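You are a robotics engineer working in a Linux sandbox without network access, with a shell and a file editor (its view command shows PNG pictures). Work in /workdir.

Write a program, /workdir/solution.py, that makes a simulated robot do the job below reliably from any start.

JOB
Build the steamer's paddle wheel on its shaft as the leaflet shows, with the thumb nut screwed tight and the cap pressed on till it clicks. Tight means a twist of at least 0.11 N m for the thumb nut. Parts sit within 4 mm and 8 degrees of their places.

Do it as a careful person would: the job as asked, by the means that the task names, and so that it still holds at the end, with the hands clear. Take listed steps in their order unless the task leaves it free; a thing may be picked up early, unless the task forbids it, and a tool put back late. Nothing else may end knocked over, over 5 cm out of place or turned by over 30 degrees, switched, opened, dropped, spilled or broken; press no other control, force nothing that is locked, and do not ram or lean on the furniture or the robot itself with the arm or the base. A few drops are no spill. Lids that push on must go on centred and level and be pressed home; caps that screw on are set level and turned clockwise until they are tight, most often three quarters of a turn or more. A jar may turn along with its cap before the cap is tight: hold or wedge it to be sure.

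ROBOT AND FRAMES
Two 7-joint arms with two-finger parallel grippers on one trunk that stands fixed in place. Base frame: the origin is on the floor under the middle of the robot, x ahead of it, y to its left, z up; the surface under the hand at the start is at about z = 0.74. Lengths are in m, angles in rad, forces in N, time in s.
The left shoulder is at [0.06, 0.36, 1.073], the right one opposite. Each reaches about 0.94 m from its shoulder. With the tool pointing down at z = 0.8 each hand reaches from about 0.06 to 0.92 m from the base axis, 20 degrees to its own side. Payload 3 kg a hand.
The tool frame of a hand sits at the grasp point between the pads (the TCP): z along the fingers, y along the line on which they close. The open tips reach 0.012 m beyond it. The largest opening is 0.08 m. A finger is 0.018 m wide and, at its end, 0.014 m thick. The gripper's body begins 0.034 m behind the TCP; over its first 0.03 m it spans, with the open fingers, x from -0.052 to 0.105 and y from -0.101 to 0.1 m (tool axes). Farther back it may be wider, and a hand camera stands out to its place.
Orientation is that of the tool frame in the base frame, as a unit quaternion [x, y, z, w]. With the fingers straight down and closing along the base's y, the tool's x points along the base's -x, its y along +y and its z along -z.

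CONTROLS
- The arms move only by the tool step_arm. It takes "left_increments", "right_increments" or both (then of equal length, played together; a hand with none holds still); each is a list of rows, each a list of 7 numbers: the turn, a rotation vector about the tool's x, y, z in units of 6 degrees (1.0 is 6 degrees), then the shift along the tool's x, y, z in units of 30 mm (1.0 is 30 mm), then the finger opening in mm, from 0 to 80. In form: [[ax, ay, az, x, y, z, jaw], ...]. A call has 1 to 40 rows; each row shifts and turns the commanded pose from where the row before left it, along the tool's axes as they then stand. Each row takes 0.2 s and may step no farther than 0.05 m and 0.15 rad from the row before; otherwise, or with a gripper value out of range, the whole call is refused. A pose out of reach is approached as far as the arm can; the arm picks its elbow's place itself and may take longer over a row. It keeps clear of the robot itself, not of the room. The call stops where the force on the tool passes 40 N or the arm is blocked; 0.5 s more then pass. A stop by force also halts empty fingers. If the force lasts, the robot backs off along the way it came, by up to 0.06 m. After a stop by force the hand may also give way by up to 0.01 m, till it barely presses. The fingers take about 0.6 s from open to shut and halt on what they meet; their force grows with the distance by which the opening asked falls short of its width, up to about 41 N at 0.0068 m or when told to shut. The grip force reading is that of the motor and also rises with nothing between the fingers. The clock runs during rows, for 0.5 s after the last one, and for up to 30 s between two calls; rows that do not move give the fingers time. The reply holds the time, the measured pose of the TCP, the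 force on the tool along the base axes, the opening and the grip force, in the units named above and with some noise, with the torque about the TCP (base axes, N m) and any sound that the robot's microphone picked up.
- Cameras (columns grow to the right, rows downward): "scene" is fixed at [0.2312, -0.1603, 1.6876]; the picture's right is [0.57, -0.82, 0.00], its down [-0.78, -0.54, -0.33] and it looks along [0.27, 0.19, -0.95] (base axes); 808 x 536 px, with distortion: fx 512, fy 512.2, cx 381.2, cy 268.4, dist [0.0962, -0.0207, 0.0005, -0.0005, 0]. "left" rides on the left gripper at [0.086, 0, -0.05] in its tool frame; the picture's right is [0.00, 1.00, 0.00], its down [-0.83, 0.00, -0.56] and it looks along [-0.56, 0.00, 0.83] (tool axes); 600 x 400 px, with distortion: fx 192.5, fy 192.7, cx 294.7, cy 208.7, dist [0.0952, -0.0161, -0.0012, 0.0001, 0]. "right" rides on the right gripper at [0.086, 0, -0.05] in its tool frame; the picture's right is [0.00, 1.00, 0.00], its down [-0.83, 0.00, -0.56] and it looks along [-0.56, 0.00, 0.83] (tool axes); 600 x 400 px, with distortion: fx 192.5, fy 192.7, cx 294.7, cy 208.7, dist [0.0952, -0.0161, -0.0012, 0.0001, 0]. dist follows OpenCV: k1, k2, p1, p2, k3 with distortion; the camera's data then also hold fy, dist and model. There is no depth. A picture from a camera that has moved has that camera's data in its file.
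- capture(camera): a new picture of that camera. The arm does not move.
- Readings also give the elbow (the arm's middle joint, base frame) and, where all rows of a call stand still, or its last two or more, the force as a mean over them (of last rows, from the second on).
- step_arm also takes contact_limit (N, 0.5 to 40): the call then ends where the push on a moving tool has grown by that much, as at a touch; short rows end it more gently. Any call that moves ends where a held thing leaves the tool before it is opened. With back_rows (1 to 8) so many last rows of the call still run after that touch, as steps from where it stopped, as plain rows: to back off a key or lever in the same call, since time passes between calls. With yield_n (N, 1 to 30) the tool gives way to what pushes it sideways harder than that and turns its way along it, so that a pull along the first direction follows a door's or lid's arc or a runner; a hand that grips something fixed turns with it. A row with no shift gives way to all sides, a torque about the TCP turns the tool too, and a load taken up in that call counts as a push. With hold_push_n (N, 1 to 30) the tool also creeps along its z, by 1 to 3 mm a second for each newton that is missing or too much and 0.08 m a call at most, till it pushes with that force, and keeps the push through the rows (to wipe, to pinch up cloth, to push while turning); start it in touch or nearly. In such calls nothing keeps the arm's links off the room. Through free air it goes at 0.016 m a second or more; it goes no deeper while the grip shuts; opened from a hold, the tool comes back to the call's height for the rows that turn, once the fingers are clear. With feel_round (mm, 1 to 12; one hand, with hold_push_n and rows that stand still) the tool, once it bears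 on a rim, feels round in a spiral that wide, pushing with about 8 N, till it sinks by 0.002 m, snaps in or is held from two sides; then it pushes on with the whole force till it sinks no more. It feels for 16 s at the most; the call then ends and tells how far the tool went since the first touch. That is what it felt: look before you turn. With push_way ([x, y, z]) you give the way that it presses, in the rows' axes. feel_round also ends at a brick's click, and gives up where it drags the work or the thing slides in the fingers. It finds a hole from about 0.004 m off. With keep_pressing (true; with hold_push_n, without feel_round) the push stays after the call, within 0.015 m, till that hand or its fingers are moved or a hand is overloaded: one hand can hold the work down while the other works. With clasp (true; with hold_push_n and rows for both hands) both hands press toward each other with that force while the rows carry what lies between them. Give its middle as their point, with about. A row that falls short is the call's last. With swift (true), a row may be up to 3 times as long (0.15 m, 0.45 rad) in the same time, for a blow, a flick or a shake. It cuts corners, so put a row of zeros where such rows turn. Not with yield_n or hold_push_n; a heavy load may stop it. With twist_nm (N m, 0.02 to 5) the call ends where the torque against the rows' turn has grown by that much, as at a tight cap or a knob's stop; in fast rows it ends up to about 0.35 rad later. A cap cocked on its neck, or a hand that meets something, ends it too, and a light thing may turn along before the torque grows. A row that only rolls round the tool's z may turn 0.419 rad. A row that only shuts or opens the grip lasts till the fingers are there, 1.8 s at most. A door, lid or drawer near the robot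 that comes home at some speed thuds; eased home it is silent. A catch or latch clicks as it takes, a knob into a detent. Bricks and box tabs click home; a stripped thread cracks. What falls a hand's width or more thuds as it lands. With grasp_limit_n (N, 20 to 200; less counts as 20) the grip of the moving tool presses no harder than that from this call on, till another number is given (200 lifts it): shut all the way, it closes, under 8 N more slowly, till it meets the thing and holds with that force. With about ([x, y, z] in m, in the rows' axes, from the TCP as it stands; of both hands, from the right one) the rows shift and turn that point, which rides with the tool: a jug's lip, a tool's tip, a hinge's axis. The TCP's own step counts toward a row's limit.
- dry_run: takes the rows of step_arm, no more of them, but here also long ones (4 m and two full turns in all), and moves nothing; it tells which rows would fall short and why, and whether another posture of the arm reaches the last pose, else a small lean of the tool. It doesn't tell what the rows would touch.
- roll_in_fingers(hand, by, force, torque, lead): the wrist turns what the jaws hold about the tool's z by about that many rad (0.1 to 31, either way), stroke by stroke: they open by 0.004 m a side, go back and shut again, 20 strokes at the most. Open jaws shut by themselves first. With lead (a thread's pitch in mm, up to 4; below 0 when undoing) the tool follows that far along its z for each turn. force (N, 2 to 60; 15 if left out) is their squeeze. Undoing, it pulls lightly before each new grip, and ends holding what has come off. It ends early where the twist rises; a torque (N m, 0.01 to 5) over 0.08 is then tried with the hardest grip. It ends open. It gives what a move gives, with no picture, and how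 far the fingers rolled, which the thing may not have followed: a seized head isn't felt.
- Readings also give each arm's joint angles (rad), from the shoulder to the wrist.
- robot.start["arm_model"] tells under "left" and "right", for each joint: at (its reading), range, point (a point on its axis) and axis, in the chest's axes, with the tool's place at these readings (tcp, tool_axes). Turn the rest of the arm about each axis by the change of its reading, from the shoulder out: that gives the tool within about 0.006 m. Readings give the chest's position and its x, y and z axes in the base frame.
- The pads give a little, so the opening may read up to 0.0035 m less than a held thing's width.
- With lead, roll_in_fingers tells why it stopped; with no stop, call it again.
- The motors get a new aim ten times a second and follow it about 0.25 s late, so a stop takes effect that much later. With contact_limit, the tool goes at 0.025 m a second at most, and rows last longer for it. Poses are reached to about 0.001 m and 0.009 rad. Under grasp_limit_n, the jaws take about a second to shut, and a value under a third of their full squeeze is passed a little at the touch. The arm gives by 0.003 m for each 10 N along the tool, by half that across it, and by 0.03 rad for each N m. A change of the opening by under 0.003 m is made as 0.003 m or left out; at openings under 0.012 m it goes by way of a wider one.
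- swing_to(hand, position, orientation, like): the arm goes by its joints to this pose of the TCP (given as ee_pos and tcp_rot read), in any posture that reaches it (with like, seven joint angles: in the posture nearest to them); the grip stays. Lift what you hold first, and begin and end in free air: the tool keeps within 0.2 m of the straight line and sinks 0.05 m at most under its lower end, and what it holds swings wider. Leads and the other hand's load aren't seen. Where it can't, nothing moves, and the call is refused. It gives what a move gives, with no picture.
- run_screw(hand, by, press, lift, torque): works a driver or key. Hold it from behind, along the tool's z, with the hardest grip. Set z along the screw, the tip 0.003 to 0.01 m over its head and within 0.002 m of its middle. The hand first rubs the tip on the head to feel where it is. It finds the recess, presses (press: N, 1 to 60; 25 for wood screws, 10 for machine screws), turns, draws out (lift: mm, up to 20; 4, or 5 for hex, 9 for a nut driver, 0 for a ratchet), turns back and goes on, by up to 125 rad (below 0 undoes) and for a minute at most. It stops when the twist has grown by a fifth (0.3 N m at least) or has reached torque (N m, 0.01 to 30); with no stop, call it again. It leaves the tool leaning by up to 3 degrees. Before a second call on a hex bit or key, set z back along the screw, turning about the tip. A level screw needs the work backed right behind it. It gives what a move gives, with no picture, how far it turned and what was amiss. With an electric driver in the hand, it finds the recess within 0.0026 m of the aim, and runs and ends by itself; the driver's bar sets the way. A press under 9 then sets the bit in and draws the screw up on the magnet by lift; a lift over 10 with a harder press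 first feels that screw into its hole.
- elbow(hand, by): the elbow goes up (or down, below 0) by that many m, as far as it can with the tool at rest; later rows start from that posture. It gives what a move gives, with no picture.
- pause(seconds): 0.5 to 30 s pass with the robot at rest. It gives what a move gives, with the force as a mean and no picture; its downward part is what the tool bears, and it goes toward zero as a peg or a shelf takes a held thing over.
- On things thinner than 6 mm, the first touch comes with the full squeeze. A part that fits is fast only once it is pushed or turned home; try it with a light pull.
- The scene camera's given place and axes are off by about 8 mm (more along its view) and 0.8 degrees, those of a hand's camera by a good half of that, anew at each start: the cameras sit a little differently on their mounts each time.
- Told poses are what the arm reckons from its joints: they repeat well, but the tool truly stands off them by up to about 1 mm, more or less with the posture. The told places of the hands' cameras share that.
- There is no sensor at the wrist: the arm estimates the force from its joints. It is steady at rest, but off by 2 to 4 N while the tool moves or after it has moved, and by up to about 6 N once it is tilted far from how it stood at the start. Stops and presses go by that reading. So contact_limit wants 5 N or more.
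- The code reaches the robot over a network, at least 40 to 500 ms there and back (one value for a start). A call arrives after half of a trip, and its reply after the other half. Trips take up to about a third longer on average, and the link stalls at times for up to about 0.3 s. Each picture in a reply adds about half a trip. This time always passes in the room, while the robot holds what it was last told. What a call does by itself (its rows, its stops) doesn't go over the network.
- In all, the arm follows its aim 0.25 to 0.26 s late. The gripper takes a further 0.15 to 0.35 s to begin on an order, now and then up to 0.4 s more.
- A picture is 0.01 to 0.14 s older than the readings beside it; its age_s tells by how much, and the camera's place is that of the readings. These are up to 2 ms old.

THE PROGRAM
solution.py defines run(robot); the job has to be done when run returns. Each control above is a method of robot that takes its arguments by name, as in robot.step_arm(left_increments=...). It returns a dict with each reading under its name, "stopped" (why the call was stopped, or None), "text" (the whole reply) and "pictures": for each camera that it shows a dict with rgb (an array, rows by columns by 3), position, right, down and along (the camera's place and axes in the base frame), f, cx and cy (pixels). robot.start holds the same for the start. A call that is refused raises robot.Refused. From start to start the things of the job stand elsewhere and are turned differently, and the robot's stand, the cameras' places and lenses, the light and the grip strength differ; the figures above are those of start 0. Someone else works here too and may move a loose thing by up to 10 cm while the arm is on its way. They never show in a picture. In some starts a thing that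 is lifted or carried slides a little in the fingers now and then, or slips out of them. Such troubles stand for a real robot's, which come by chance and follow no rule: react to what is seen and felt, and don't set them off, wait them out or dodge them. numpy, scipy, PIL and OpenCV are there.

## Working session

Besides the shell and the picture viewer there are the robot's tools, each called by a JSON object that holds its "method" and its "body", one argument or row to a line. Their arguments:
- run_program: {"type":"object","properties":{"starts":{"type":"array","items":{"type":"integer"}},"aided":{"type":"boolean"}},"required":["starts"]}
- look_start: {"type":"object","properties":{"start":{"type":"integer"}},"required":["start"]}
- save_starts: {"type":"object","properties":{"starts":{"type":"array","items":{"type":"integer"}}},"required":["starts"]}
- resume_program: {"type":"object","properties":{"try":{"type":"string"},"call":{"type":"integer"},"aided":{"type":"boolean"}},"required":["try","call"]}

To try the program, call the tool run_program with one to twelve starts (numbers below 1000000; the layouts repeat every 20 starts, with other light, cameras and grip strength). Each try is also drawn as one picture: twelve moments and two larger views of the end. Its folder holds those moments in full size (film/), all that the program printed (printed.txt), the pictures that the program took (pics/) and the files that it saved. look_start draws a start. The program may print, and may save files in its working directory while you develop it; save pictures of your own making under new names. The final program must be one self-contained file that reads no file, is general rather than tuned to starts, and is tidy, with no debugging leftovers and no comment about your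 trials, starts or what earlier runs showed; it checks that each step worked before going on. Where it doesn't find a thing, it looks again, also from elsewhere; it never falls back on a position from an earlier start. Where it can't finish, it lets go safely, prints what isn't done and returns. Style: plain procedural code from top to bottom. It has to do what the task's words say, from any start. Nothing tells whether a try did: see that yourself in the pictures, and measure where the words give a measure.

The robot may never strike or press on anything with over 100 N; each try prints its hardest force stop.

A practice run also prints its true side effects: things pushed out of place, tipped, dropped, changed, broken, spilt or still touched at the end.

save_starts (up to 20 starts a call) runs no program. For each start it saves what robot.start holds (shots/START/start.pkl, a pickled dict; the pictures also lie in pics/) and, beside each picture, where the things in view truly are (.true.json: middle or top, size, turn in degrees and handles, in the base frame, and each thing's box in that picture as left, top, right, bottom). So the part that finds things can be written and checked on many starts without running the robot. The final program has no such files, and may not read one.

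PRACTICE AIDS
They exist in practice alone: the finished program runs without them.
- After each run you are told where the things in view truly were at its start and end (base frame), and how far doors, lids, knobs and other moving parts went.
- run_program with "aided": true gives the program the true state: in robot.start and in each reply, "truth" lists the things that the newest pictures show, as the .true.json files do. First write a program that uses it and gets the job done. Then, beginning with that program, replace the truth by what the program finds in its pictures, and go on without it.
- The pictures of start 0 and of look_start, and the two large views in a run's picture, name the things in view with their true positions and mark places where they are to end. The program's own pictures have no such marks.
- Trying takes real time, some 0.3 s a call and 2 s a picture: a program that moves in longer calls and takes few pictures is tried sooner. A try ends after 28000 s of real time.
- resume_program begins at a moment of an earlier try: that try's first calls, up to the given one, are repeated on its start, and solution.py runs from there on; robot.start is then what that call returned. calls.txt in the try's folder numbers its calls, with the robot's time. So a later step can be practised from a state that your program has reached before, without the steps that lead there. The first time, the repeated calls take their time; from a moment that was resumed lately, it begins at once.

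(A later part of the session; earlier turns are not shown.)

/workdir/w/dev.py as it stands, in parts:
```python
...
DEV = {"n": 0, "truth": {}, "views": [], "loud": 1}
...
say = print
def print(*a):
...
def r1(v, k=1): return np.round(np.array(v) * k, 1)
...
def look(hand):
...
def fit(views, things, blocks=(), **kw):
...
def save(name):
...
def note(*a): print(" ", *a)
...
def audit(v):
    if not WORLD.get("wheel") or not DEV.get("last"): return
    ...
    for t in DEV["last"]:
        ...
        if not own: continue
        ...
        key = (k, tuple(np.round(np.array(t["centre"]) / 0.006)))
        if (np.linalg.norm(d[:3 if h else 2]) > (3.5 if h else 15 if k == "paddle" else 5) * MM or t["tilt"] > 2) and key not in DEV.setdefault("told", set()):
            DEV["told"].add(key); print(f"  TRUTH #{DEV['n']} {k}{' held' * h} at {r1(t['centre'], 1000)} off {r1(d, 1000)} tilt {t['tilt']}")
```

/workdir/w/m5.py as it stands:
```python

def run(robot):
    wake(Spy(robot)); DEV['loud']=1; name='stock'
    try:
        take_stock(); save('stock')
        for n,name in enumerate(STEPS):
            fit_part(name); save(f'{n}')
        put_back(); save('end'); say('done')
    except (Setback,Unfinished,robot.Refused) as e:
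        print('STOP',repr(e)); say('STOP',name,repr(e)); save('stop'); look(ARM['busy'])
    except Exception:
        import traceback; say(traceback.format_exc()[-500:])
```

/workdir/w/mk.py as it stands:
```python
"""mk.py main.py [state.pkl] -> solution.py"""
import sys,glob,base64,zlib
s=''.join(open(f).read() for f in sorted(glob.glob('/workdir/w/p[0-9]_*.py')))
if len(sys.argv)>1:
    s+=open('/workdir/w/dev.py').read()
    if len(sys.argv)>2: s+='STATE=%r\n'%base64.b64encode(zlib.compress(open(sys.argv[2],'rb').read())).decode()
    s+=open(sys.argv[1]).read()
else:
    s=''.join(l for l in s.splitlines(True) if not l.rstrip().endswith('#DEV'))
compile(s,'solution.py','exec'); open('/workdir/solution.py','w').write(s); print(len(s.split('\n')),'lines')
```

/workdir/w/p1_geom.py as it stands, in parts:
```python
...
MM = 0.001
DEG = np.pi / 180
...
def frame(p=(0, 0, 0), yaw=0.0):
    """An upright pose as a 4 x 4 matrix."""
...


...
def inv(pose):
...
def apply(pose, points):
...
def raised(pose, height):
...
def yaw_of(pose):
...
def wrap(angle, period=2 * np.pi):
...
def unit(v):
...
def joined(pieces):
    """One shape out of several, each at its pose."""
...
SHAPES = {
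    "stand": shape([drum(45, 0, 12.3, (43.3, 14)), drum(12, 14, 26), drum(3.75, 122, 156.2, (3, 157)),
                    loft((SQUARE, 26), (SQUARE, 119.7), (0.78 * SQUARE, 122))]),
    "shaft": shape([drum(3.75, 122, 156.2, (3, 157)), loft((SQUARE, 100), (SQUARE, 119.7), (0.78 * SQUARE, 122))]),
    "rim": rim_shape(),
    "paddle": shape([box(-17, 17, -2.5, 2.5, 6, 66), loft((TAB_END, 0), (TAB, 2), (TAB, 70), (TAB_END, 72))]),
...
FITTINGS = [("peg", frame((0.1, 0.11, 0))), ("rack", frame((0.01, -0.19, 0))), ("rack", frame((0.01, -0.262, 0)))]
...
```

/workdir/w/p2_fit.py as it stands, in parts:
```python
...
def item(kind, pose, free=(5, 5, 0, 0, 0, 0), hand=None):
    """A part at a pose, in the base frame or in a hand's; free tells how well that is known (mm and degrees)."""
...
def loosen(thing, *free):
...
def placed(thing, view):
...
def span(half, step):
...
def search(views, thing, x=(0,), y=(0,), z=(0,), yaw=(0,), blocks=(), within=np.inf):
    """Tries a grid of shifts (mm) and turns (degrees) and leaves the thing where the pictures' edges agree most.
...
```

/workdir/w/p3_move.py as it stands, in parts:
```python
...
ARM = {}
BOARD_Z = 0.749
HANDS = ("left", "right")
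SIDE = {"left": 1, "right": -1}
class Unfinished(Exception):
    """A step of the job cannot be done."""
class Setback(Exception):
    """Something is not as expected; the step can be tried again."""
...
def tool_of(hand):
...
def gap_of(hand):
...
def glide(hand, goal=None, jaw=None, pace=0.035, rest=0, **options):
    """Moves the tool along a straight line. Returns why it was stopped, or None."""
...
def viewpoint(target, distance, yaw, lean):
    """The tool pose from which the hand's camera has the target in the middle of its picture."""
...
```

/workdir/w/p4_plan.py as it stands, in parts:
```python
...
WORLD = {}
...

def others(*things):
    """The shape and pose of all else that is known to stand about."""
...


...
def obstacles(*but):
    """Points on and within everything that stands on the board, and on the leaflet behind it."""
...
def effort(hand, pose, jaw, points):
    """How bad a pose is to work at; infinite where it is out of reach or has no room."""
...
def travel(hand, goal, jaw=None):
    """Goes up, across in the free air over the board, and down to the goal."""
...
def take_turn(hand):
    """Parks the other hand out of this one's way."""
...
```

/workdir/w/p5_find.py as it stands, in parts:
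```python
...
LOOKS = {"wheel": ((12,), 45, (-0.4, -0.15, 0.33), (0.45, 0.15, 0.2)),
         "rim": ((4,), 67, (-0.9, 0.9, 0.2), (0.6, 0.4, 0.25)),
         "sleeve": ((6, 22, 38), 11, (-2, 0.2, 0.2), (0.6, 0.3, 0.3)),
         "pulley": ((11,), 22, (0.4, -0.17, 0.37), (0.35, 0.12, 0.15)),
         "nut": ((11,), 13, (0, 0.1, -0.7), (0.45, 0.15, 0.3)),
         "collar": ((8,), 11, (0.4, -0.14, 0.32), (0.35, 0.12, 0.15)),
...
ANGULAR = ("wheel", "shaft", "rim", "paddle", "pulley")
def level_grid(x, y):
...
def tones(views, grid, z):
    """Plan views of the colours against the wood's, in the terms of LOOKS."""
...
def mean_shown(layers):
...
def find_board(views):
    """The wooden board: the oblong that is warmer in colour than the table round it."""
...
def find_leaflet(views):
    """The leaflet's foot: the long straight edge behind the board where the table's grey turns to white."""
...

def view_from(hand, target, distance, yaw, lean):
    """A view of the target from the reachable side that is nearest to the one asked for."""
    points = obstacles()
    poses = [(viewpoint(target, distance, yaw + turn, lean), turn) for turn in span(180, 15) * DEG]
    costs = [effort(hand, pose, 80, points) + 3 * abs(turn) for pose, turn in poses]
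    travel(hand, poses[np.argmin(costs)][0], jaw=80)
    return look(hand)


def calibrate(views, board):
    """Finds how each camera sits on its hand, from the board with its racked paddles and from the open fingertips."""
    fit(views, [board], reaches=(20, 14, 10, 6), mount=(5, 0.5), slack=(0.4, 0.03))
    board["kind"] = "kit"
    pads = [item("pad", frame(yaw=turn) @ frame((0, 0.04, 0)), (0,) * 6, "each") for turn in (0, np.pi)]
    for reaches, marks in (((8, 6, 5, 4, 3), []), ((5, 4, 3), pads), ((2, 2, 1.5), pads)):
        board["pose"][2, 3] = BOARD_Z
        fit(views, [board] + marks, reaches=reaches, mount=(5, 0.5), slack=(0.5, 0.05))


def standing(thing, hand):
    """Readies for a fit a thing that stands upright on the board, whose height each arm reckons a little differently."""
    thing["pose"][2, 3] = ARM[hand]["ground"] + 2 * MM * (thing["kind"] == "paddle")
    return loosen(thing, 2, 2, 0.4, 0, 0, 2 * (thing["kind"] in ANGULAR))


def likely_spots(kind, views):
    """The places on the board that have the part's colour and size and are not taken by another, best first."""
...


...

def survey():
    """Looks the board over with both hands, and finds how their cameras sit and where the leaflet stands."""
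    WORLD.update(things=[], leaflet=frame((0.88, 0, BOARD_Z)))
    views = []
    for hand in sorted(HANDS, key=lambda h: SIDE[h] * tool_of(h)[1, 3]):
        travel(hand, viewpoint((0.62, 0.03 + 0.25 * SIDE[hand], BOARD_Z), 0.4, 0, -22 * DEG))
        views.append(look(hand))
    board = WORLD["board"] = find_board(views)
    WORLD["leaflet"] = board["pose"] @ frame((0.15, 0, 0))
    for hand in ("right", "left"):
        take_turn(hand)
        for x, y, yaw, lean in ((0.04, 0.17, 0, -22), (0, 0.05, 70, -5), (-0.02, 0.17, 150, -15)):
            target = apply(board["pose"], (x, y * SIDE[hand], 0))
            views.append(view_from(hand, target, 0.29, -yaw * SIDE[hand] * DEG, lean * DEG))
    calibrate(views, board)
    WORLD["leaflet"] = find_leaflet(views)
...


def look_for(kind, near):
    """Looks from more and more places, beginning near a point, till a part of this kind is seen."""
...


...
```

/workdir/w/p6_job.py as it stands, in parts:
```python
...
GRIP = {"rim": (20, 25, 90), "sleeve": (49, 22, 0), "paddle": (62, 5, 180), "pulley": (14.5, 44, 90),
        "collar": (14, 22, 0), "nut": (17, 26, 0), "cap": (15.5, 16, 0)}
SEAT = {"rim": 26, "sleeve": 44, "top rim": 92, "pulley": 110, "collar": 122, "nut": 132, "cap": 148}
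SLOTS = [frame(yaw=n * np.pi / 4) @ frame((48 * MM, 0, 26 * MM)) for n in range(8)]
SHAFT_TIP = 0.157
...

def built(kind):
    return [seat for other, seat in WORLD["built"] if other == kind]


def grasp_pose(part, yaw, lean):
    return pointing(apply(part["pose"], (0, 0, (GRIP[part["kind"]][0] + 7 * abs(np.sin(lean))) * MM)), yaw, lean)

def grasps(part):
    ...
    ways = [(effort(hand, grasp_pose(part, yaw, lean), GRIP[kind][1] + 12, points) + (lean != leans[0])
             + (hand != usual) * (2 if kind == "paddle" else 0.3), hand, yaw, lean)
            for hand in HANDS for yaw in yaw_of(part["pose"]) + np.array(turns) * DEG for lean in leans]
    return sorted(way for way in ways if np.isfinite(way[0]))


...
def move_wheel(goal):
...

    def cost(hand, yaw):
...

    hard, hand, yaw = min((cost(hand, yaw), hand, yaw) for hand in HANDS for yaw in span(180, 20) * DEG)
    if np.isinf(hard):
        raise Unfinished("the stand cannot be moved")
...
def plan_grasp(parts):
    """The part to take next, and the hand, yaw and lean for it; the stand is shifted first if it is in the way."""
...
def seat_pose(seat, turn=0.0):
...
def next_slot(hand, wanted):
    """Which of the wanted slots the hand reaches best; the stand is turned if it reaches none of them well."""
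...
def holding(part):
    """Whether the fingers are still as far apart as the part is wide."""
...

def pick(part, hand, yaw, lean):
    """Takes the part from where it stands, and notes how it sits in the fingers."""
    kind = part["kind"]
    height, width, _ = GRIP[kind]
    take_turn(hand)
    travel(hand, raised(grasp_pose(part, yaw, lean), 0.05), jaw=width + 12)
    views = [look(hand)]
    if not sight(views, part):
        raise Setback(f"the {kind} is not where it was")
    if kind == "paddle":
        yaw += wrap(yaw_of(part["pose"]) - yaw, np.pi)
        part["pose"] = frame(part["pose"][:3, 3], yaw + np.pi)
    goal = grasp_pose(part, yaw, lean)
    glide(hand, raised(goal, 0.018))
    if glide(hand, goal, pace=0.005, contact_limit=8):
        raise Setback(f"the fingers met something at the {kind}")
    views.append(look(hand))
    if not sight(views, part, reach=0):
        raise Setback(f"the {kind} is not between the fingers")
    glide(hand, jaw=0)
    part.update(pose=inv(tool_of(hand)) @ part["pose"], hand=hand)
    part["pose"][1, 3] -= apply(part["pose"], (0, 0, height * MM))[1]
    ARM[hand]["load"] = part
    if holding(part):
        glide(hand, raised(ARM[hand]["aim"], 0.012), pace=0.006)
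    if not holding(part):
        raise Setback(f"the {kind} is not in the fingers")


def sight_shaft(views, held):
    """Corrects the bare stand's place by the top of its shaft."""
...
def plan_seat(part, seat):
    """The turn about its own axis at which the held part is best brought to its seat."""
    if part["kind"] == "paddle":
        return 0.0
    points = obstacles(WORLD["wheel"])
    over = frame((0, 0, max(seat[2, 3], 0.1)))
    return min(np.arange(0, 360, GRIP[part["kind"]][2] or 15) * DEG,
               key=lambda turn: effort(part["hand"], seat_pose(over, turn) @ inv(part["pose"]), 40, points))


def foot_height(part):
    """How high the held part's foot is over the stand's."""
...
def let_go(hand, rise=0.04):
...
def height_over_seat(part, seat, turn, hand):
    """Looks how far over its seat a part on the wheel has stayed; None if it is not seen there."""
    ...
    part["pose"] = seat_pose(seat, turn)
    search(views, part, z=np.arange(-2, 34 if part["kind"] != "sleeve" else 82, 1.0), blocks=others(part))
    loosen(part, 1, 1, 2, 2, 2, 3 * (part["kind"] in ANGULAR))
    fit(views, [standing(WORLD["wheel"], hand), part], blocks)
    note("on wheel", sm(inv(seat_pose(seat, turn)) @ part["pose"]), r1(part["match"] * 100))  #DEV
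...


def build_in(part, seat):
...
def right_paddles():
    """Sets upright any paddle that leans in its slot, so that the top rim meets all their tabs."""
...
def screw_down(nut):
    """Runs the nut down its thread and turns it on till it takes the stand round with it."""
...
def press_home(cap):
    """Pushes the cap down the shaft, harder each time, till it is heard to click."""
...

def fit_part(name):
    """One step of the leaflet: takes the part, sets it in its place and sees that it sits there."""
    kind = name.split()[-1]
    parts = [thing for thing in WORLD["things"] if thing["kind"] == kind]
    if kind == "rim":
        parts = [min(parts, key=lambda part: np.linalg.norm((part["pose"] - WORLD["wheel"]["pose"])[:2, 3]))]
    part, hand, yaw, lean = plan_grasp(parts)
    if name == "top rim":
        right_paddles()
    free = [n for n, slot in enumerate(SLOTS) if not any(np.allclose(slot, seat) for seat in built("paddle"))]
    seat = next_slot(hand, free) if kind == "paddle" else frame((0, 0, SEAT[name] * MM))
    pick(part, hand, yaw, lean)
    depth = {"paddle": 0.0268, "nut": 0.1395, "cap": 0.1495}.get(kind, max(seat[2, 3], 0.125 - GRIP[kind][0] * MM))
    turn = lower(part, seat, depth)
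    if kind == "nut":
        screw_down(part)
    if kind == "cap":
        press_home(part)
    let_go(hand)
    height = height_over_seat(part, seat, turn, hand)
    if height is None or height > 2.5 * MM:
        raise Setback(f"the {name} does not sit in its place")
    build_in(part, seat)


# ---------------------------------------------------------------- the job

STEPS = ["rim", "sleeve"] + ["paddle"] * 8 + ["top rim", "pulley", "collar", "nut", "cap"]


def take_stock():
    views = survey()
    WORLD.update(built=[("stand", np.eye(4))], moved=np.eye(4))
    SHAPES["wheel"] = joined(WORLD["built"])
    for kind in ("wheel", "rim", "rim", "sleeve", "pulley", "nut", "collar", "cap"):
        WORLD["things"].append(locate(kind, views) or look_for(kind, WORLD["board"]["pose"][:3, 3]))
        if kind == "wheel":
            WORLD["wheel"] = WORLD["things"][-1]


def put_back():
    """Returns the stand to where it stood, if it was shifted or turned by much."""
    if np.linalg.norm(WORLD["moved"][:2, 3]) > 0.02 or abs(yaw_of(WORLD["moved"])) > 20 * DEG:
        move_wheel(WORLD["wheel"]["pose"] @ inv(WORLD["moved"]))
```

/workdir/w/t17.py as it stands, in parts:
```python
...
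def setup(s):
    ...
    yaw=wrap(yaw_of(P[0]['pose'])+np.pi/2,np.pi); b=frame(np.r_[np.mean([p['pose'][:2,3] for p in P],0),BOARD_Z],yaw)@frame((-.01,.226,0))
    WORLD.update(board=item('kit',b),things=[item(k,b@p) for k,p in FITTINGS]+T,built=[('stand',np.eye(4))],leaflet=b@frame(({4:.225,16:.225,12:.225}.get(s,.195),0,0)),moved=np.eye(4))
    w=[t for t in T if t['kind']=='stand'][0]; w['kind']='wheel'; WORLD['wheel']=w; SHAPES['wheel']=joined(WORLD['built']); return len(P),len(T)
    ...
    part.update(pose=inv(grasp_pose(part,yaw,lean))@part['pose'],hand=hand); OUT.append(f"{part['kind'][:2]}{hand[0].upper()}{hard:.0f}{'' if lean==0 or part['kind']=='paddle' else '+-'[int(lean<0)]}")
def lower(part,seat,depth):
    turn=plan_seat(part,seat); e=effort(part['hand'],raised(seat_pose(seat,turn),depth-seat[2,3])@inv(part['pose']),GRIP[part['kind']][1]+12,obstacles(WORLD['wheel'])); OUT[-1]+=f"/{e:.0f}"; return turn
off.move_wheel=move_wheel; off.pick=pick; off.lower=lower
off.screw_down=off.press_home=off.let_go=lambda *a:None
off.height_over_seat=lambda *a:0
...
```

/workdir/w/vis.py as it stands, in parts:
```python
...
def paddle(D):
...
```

```bash
cd /workdir/w; cat > ed.py <<'E'
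def sub(f,a,b,n=1):
    s=open(f).read(); assert s.count(a)>=1,(f,a); assert n==0 or s.count(a)==n,(f,a,s.count(a)); open(f,'w').write(s.replace(a,b))
def fn(f,name,new):
    """replace a top-level function"""
    import re
    s=open(f).read(); m=re.search(r'^def %s\(.*?(?=^(def |class |# ---|[A-Z_]+ = )|\Z)'%name,s,re.S|re.M); assert m,name
    tail='\n\n\n' if m.end()<len(s) else '\n'
    open(f,'w').write(s[:m.start()]+(new.strip('\n')+tail if new else '')+s[m.end():])
E
python3 - <<'E'
from ed import *
f='p5_find.py'
fn(f,'view_from','''
def view_from(hand, target, distance, yaw, lean):
    """A view of the target from the reachable place that is nearest to the one asked for."""
    points, inward = obstacles(), unit((ARM[hand]["point"][0] - target) * (1, 1, 0))
    for short in (0, 0.06, 0.12, 0.18):
        poses = [(viewpoint(target + short * inward, distance, yaw + turn, lean), turn) for turn in span(180, 15) * DEG]
        costs = [effort(hand, pose, 80, points) + 3 * abs(turn) for pose, turn in poses]
        if np.isfinite(min(costs)):
            break
    travel(hand, poses[np.argmin(costs)][0], jaw=80)
    return look(hand)


def tour(turn=0):
    """Views of the whole board from each empty hand, each from a side turned by so many degrees from the usual."""
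    views = []
    for hand in ("right", "left"):
        if not ARM[hand]["load"]:
            take_turn(hand)
            for x, y, yaw, lean in ((0.04, 0.17, 0, -22), (0, 0.05, 70, -5), (-0.02, 0.17, 150, -15)):
                target = apply(WORLD["board"]["pose"], (x, y * SIDE[hand], 0))
                views.append(view_from(hand, target, 0.29, -(yaw + turn) * SIDE[hand] * DEG, lean * DEG))
    return views
''')
fn(f,'likely_spots','''
def likely_spots(thing, views):
    """The places on the board that have the thing's colour and size and are not taken by another, best first."""
    heights, radius, colour, spread = LOOKS[thing["kind"]]
    if thing["kind"] == "wheel" and built("rim"):
        heights, radius, colour, spread = (built("rim")[-1][2, 3] / MM + 4,), *LOOKS["rim"][1:]
    step, board = 1.5 * MM, WORLD["board"]["pose"]
    grid = level_grid(span(0.3, step), span(0.42, step)) + board[:2, 3]
    away = np.linalg.norm(level_grid(*[span((radius + 7) * MM, step)] * 2), axis=2) / MM
    disc, ring = away < radius - 1, (away > radius + 1.5) & (away < radius + 7)
    likeness = np.mean([mean_shown(np.exp(-0.5 * (((tones(views, grid, BOARD_Z + h * MM) - colour) / spread) ** 2).sum(3)))
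                        for h in heights], 0)
    score = cv2.filter2D(likeness, -1, disc / disc.sum() - ring / ring.sum())
    score[(np.abs((grid - board[:2, 3]) @ board[:2, :2]) > [0.17, 0.33]).any(2)] = 0
    for other in loose_things():
        if other is not thing:
            score[np.linalg.norm(grid - other["pose"][:2, 3], axis=2)
                  < 0.8 * (LOOKS[thing["kind"]][1] + LOOKS[other["kind"]][1]) * MM] = 0
    spots = []
    while score.max() > 0.08 and len(spots) < 3:
        spots.append((score.max(), grid.reshape(-1, 2)[score.argmax()]))
        score[np.linalg.norm(grid - spots[-1][1], axis=2) < 1.5 * radius * MM] = 0
    return spots
''')
sub(f,'def likely_spots(','''def loose_things():
    return [thing for thing in WORLD["things"] if thing["kind"] in LOOKS and not thing["hand"]]


def likely_spots(''')
fn(f,'locate','''
def locate(thing, views):
    """Puts the thing where the views show its like best. Tells whether they show one."""
    kind, best, blocks, hand = thing["kind"], 0, others(thing), views[-1]["hand"]
    spoked = kind == "rim" or (kind == "wheel" and built("rim"))
    for likeness, spot in likely_spots(thing, views):
        part = item(kind, frame((*spot, BOARD_Z), yaw_of(thing["pose"])))
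        search(views, part, span(5, 1), span(5, 1), yaw=span(21, 3) if spoked else (0,), blocks=blocks)
        fit(views, [standing(part, hand)], blocks, reaches=(3, 2))
        if kind == "rim" or (kind in ANGULAR and not spoked):
            search(views, part, yaw=(0, 45) if spoked else np.arange(0, 90, 7.5), blocks=blocks, within=7.5)
        fit(views, [standing(part, hand)], blocks, reaches=(2, 1.5))
        if part["match"] > 0.55 and likeness * part["match"] > best:
            best, thing["pose"] = likeness * part["match"], standing(part, hand)["pose"]
    return best > 0


def locate_all(things, views=()):
    """Finds where these things stand, looking again from other sides for those that are not seen."""
    for _ in range(4):
        if not views:
            WORLD["tours"] += 1
            views = tour(wrap(50 * WORLD["tours"], 130))
        things, views = [thing for thing in things if not locate(thing, views)], ()
        if not things:
            return
    raise Unfinished(f"the {things[0]['kind']} is nowhere to be seen")
''')
fn(f,'survey','''
def survey():
    """Looks the board over with both hands, and finds how their cameras sit and where the leaflet stands."""
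    views = []
    for hand in sorted(HANDS, key=lambda h: SIDE[h] * tool_of(h)[1, 3]):
        travel(hand, viewpoint((0.62, 0.03 + 0.25 * SIDE[hand], BOARD_Z), 0.4, 0, -22 * DEG))
        views.append(look(hand))
    board = WORLD["board"] = find_board(views)
    WORLD["leaflet"] = board["pose"] @ frame((0.15, 0, 0))
    views += tour()
    calibrate(views, board)
    WORLD["leaflet"] = find_leaflet(views)
    WORLD["things"] = [dict(item(kind, board["pose"] @ place), place=place) for kind, place in FITTINGS]
    return views
''')
fn(f,'look_for','')
fn(f,'sight','''
def sight_rack(views, paddle):
    """Places a racked paddle by the racks and all the paddles in them, as one seen edge on tells too little."""
    fittings = [thing for thing in WORLD["things"] if "place" in thing and not thing["hand"]]
    SHAPES["kit"] = joined([("board", frame())] + [(thing["kind"], thing["place"]) for thing in fittings])
    kit = item("kit", WORLD["board"]["pose"], (1.5, 1.5, 1, 0, 0, 0.3))
    fit(views, [kit], others(*fittings))
    paddle["pose"] = kit["pose"] @ paddle["place"]
    fit(views, [loosen(paddle, 0, 0.3, 0, 0, 0, 0)], others(paddle), reaches=(2, 1.5))
    return paddle["match"] > 0.55


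def sight(views, thing, held=(), reach=4, turn=6):
    """Finds a standing thing anew in close views, along with what the hand holds. Tells whether it is there."""
    hand, blocks = views[-1]["hand"], others(thing)
    if "place" in thing:
        return sight_rack(views, thing)
    if reach:
        in_hand = [(SHAPES[part["kind"]], placed(part, views[-1])) for part in held]
        search(views[-1:], standing(thing, hand), span(reach, 1), span(reach, 1),
               yaw=span(turn * (thing["kind"] in ANGULAR), 1.5), blocks=blocks + in_hand)
    fit(views, [standing(thing, hand), *held], blocks, reaches=(4, 2.5, 1.5, 1.5) if reach else (2, 1.5))
    found = thing["match"] > (0.42 if thing["kind"] == "wheel" and not built("rim") else 0.58)
    if found and thing["kind"] in ("rim", "wheel"):
        ARM[hand]["ground"] = np.clip(thing["pose"][2, 3], BOARD_Z - 2 * MM, BOARD_Z + 2 * MM)
    standing(thing, hand)
    return found
''')
sub(f,'''ARM[hand]["ground"] + 2 * MM * (thing["kind"] == "paddle")''','''ARM[hand]["ground"]''')
f='p6_job.py'
fn(f,'built','')
sub('p4_plan.py','def others(','''def built(kind):
    """The seats on the stand that hold a part of this kind."""
    return [seat for other, seat in WORLD["built"] if other == kind]


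def others(''')
sub(f,'''             + (hand != usual) * (2 if kind == "paddle" else 0.3), hand, yaw, lean)
''','''             + (hand != usual) * (2 if kind == "paddle" else 0.3)
             + sum(3 * (abs(wrap(yaw - old)) < 35 * DEG) for old in part.get("tried", ())), hand, yaw, lean)
''')
sub(f,'''    hard, hand, yaw = min((cost(hand, yaw), hand, yaw) for hand in HANDS for yaw in span(180, 20) * DEG)
''','''    hard, hand, yaw = min((cost(hand, yaw), hand, yaw) for hand in HANDS if not ARM[hand]["load"]
                          for yaw in span(180, 20) * DEG)
''')
fn(f,'pick','''
def pick(part, hand, yaw, lean):
    """Takes the part from where it stands, and notes how it sits in the fingers."""
    kind = part["kind"]
    height, width, _ = GRIP[kind]
    part.setdefault("tried", []).append(yaw)
    take_turn(hand)
    travel(hand, raised(grasp_pose(part, yaw, lean), 0.05), jaw=width + 12)
    views = [look(hand)]
    if not sight(views, part):
        raise Setback(f"the {kind} is not where it was")
    if glide(hand, raised(grasp_pose(part, yaw, lean), 0.018), contact_limit=8) or glide(
            hand, grasp_pose(part, yaw, lean), pace=0.005, contact_limit=8):
        raise Setback(f"the fingers met something at the {kind}")
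    views.append(look(hand))
    if not sight(views, part, reach=0):
        raise Setback(f"the {kind} is not between the fingers")
    glide(hand, jaw=0)
    grip = inv(tool_of(hand)) @ (frame(part["pose"][:3, 3], yaw + np.pi) if kind == "paddle" else part["pose"])
    grip[1, 3] -= apply(grip, (0, 0, height * MM))[1]
    part.update(pose=grip, grip=grip, hand=hand)
    ARM[hand]["load"] = part
    if holding(part):
        glide(hand, raised(ARM[hand]["aim"], 0.012), pace=0.006)
    if not holding(part):
        raise Setback(f"the {kind} is not in the fingers")
''')
fn(f,'lower','''
def aim_at_wheel(part, views):
    """Adds a view of the wheel and the held part, and corrects the places of both."""
    if not holding(part):
        raise Setback(f"the {part['kind']} has left the fingers")
    views.append(look(part["hand"]))
    part["pose"] = part["grip"]
    loosen(part, 0.2, 0.2, 0.2, 0.3, 0.15, 1 * (part["kind"] in ANGULAR))
    if not sight(views, WORLD["wheel"], [part], reach=4 * (len(views) == 1)):
        raise Setback("the stand is not where it was")
    if len(views) > 1 and not built("rim"):
        sight_shaft(views, part)


def lower(part, seat, depth, enough):
    """Brings the held part over its seat, steering by pictures of both, and lowers its foot to that depth."""
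    hand, turn = part["hand"], plan_seat(part, seat)
    entry = seat[2, 3] + 6 * MM if part["kind"] == "paddle" else SHAFT_TIP

    def over(height):
        return raised(seat_pose(seat, turn), height - seat[2, 3]) @ inv(part["pose"])

    take_turn(hand)
    travel(hand, over(SHAFT_TIP + 0.03))
    if entry < SHAFT_TIP:
        aim_at_wheel(part, [])
        glide(hand, over(entry + 0.03), contact_limit=8)
    for attempt in range(3):
        views = []
        aim_at_wheel(part, views)
        glide(hand, over(entry + 0.014), pace=0.01, contact_limit=8)
        aim_at_wheel(part, views)
        glide(hand, over(entry + 0.004), pace=0.005, contact_limit=8)
        glide(hand, over(depth), pace=0.0015 if part["kind"] == "paddle" else 0.005, contact_limit=7)
        note("lowered", part["kind"], r1(foot_height(part), 1000), "of", r1(depth, 1000))  #DEV
        if foot_height(part) < enough and holding(part):
            return turn
        glide(hand, raised(ARM[hand]["aim"], entry + 0.03 - foot_height(part)), pace=0.01)
        glide(hand, over(entry + 0.03))
    raise Setback(f"the {part['kind']} does not go on")
''')
sub(f,'''    search(views, part, z=np.arange(-2, 34 if part["kind"] != "sleeve" else 82, 1.0), blocks=others(part))
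    loosen(part, 1, 1, 2, 2, 2, 3 * (part["kind"] in ANGULAR))
''','''    if part["kind"] == "paddle":
        loosen(part, 0.3, 0.3, 0.3, 2, 0.5, 2)
    else:
        search(views, part, z=np.arange(-2, 34 if part["kind"] != "sleeve" else 82, 1.0), blocks=others(part))
        loosen(part, 1, 1, 2, 2, 2, 3 * (part["kind"] in ANGULAR))
''')
fn(f,'fit_part','''
def fit_part(name):
    """One step of the leaflet: takes the part, sets it in its place and sees that it sits there."""
    kind = name.split()[-1]
    part = ARM["left"]["load"] or ARM["right"]["load"]
    if part:
        hand = part["hand"]
    else:
        parts = [thing for thing in WORLD["things"] if thing["kind"] == kind]
        if kind == "rim":
            parts = [min(parts, key=lambda part: np.linalg.norm((part["pose"] - WORLD["wheel"]["pose"])[:2, 3]))]
        part, hand, yaw, lean = plan_grasp(parts)
        if name == "top rim":
            right_paddles()
    free = [n for n, slot in enumerate(SLOTS) if not any(np.allclose(slot, seat) for seat in built("paddle"))]
    seat = next_slot(hand, free) if kind == "paddle" else frame((0, 0, SEAT[name] * MM))
    if not part["hand"]:
        pick(part, hand, yaw, lean)
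    turn = lower(part, seat, *np.array(DEPTH[kind]) * MM)
    if kind == "nut":
        screw_down(part)
    if kind == "cap":
        press_home(part)
    let_go(hand)
    height = height_over_seat(part, seat, turn, hand)
    if height is None or height > 2.5 * MM:
        raise Unfinished(f"the {name} does not sit in its place")
    build_in(part, seat)
''')
sub(f,'SLOTS = [','''# How low each part's foot is brought before it is let go, and how low it must have come by then.
DEPTH = {"rim": (105, 116), "sleeve": (76, 114), "paddle": (26.8, 28.2), "pulley": (110.5, 116),
         "collar": (122, 135), "nut": (139.5, 143), "cap": (149.5, 152)}
SLOTS = [''')
fn(f,'take_stock','''
def take_stock():
    WORLD.update(things=[], leaflet=frame((0.88, 0, BOARD_Z)), built=[("stand", np.eye(4))], moved=np.eye(4), tours=0)
    SHAPES["wheel"] = joined(WORLD["built"])
    views = survey()
    parts = [item(kind, frame()) for kind in ("wheel", "rim", "rim", "sleeve", "pulley", "nut", "collar", "cap")]
    WORLD.update(things=WORLD["things"] + parts, wheel=parts[0])
    locate_all(parts, views)


def regroup():
    """After a setback: opens empty fingers and looks where the things stand now."""
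    for hand in HANDS:
        part = ARM[hand]["load"]
        if part and not holding(part):
            part.update(pose=frame(), hand=None)
            ARM[hand]["load"] = None
        if not ARM[hand]["load"] and ARM[hand]["jaw"] == 0:
            glide(hand, jaw=gap_of(hand) / MM + 14)
    loaded = ARM["left"]["load"] or ARM["right"]["load"]
    locate_all([WORLD["wheel"]] if loaded else loose_things())


def persist(step, *details):
    """Does a step, and after each setback does it anew."""
    for attempt in range(6):
        try:
            if attempt:
                regroup()
            return step(*details)
        except Setback as setback:
            print(f"Setback: {setback}.")
            say(f"#{DEV['n']} Setback: {setback}."); save(f"sb{DEV['n']}")  #DEV
    raise Unfinished("it failed time after time")
''')
sub('dev.py','''if (np.linalg.norm(d[:3 if h else 2]) > (3.5 if h else 15 if k == "paddle" else 5) * MM or t["tilt"] > 2)''','''if (np.linalg.norm(d[:3 if h else 2]) > (2.8 if h else 5) * MM or t["tilt"] > (1 if h else 2))''')
sub('m5.py','fit_part(name);','persist(fit_part,name);')
sub('m5.py','put_back();','persist(put_back);')
sub('t17.py',"def lower(part,seat,depth):","def lower(part,seat,depth,enough):")
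sub('t17.py',"[item(k,b@p) for k,p in FITTINGS]+T","[item(k,b@p) for k,p in FITTINGS[:3]]+T")
sub('t17.py',"off.screw_down=","off.right_paddles=off.screw_down=")
E
(python3 t17.py 0 1 2 3 4 5 6 7 8 9 > o1.txt & python3 t17.py 10 11 12 13 14 15 16 17 18 19 > o2.txt; wait); cat o1.txt o2.txt | sed -E 's/paR0\/0 //g; s/\(8, 16\)//'
```

```text
0  riR0/0 slR0/0 paR0/1 MOVE(0,-90) paR1/0 riL0/0 puL1/0 MOVE(15,-0) coL0/0 nuL0/0 caL0/0 MOVE(15,90) 7
1  riL0/0 slL0/0 MOVE(0,180) riL0/0 puL0/0 MOVE(76,-0) coL0/0 nuR0+/0 MOVE(61,-0) caR0/0 MOVE(97,-180) 15
2  riR0/0 slR0-/0 paR0/1 paR1/1 MOVE(0,-90) paR2/0 paR1/0 riR0/0 puL1+/0 coL0/0 MOVE(30,-0) nuL0/0 MOVE(46,-0) caL0/0 MOVE(21,90) 16
3  riL0/0 slR0/0 paR0/1 MOVE(0,-90) riL0/0 puL0/0 coR0/0 MOVE(61,0) nuR0/0 MOVE(76,0) caR0/0 MOVE(54,90) 15
4  MOVE(30,0) riL0/0 slL0/0 MOVE(0,180) riR0/0 puR0/0 MOVE(46,0) coR0/0 nuR0/0 caR2/0 MOVE(32,-180) 9
5  riL1/0 slL0/0 MOVE(0,180) riL1/0 puL0/0 coR0/0 MOVE(30,0) nuR0/0 caR0/0 MOVE(30,-180) 5
6  riL0/0 slL0/0 MOVE(0,-135) riL0/0 puR1/0 coR0/0 nuR1+/0 MOVE(46,-0) caR0/0 MOVE(46,135) 12
7  riL0/0 slL0/0 paR0/1 paR0/1 MOVE(0,-90) riL0/0 MOVE(30,-0) puL1+/0 coL0/0 MOVE(61,-0) nuL0/0 caL0+/0 MOVE(35,90) 12
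8  riL0/0 slL0/0 paR0/1 MOVE(0,-90) paR0/1 riL0/0 puL0/0 coL0/0 MOVE(30,0) nuL0/0 MOVE(46,0) caR0/0 MOVE(32,90) 13
9  riL0/0 slL0/0 paR0/1 MOVE(0,-90) riL0/0 puL0+/0 MOVE(46,0) coL0/0 nuL1/0 caL0/0 MOVE(46,90) 8
10  riL0/0 slR1/0 MOVE(0,-135) riL0/0 puL0/0 coL1+/0 nuL0/0 MOVE(15,-0) caR0/0 MOVE(15,135) 7
11  riR0/0 slR0/0 paR0/1 MOVE(0,-90) riL0/0 puL0/0 coL1/0 MOVE(46,-0) nuL0/0 caL0/0 MOVE(46,90) 9
12  MOVE(15,0) riL0/0 slL0/0 MOVE(0,-135) riR0/0 puR0/0 coR2-/0 MOVE(106,0) nuL0/0 MOVE(76,0) caL0/0 MOVE(140,135) 16
13  MOVE(15,0) riL0/0 slL0/0 MOVE(0,-135) riR0/0 puR0/0 MOVE(30,-0) coL0/0 nuR1+/0 caR0/0 MOVE(34,135) 8
14  riL0/0 slL0/0 paR0/1 MOVE(0,-135) paR0/1 riL0/0 puL2/0 coR0/0 nuR1+/0 caR1/0 MOVE(0,135) 5
15  riL0/0 slL0/0 paR0/1 MOVE(0,-90) paR0/1 riL0/0 puL0/0 coL1/0 nuL1/0 caR1/0 MOVE(0,90) 4
16  MOVE(15,0) riL0/0 slL0/0 MOVE(0,180) riL0/0 puL0/0 MOVE(30,0) coL0-/0 MOVE(30,0) nuL0/0 caR0-/0 MOVE(58,-180) 12
17  riL0/0 slL0/0 paR0/1 MOVE(0,-90) riR0/0 MOVE(30,0) puR0/0 MOVE(76,0) coR0/0 MOVE(61,0) nuR0/0 caR0/0 MOVE(111,90) 17
18  riL0/0 slL0/0 MOVE(0,-90) riR0/0 puL0/0 MOVE(15,-0) coL0/0 nuL0/0 MOVE(46,-0) caR0/0 MOVE(30,90) 10
19  riL0/0 slL0/0 MOVE(0,180) riL0/0 puL1/0 MOVE(46,0) coL0/0 MOVE(76,0) nuL0/0 caL0/0 MOVE(54,-180) 14
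```

```bash
cd /workdir/w; python3 mk.py m5.py
```

```text
1394 lines
```

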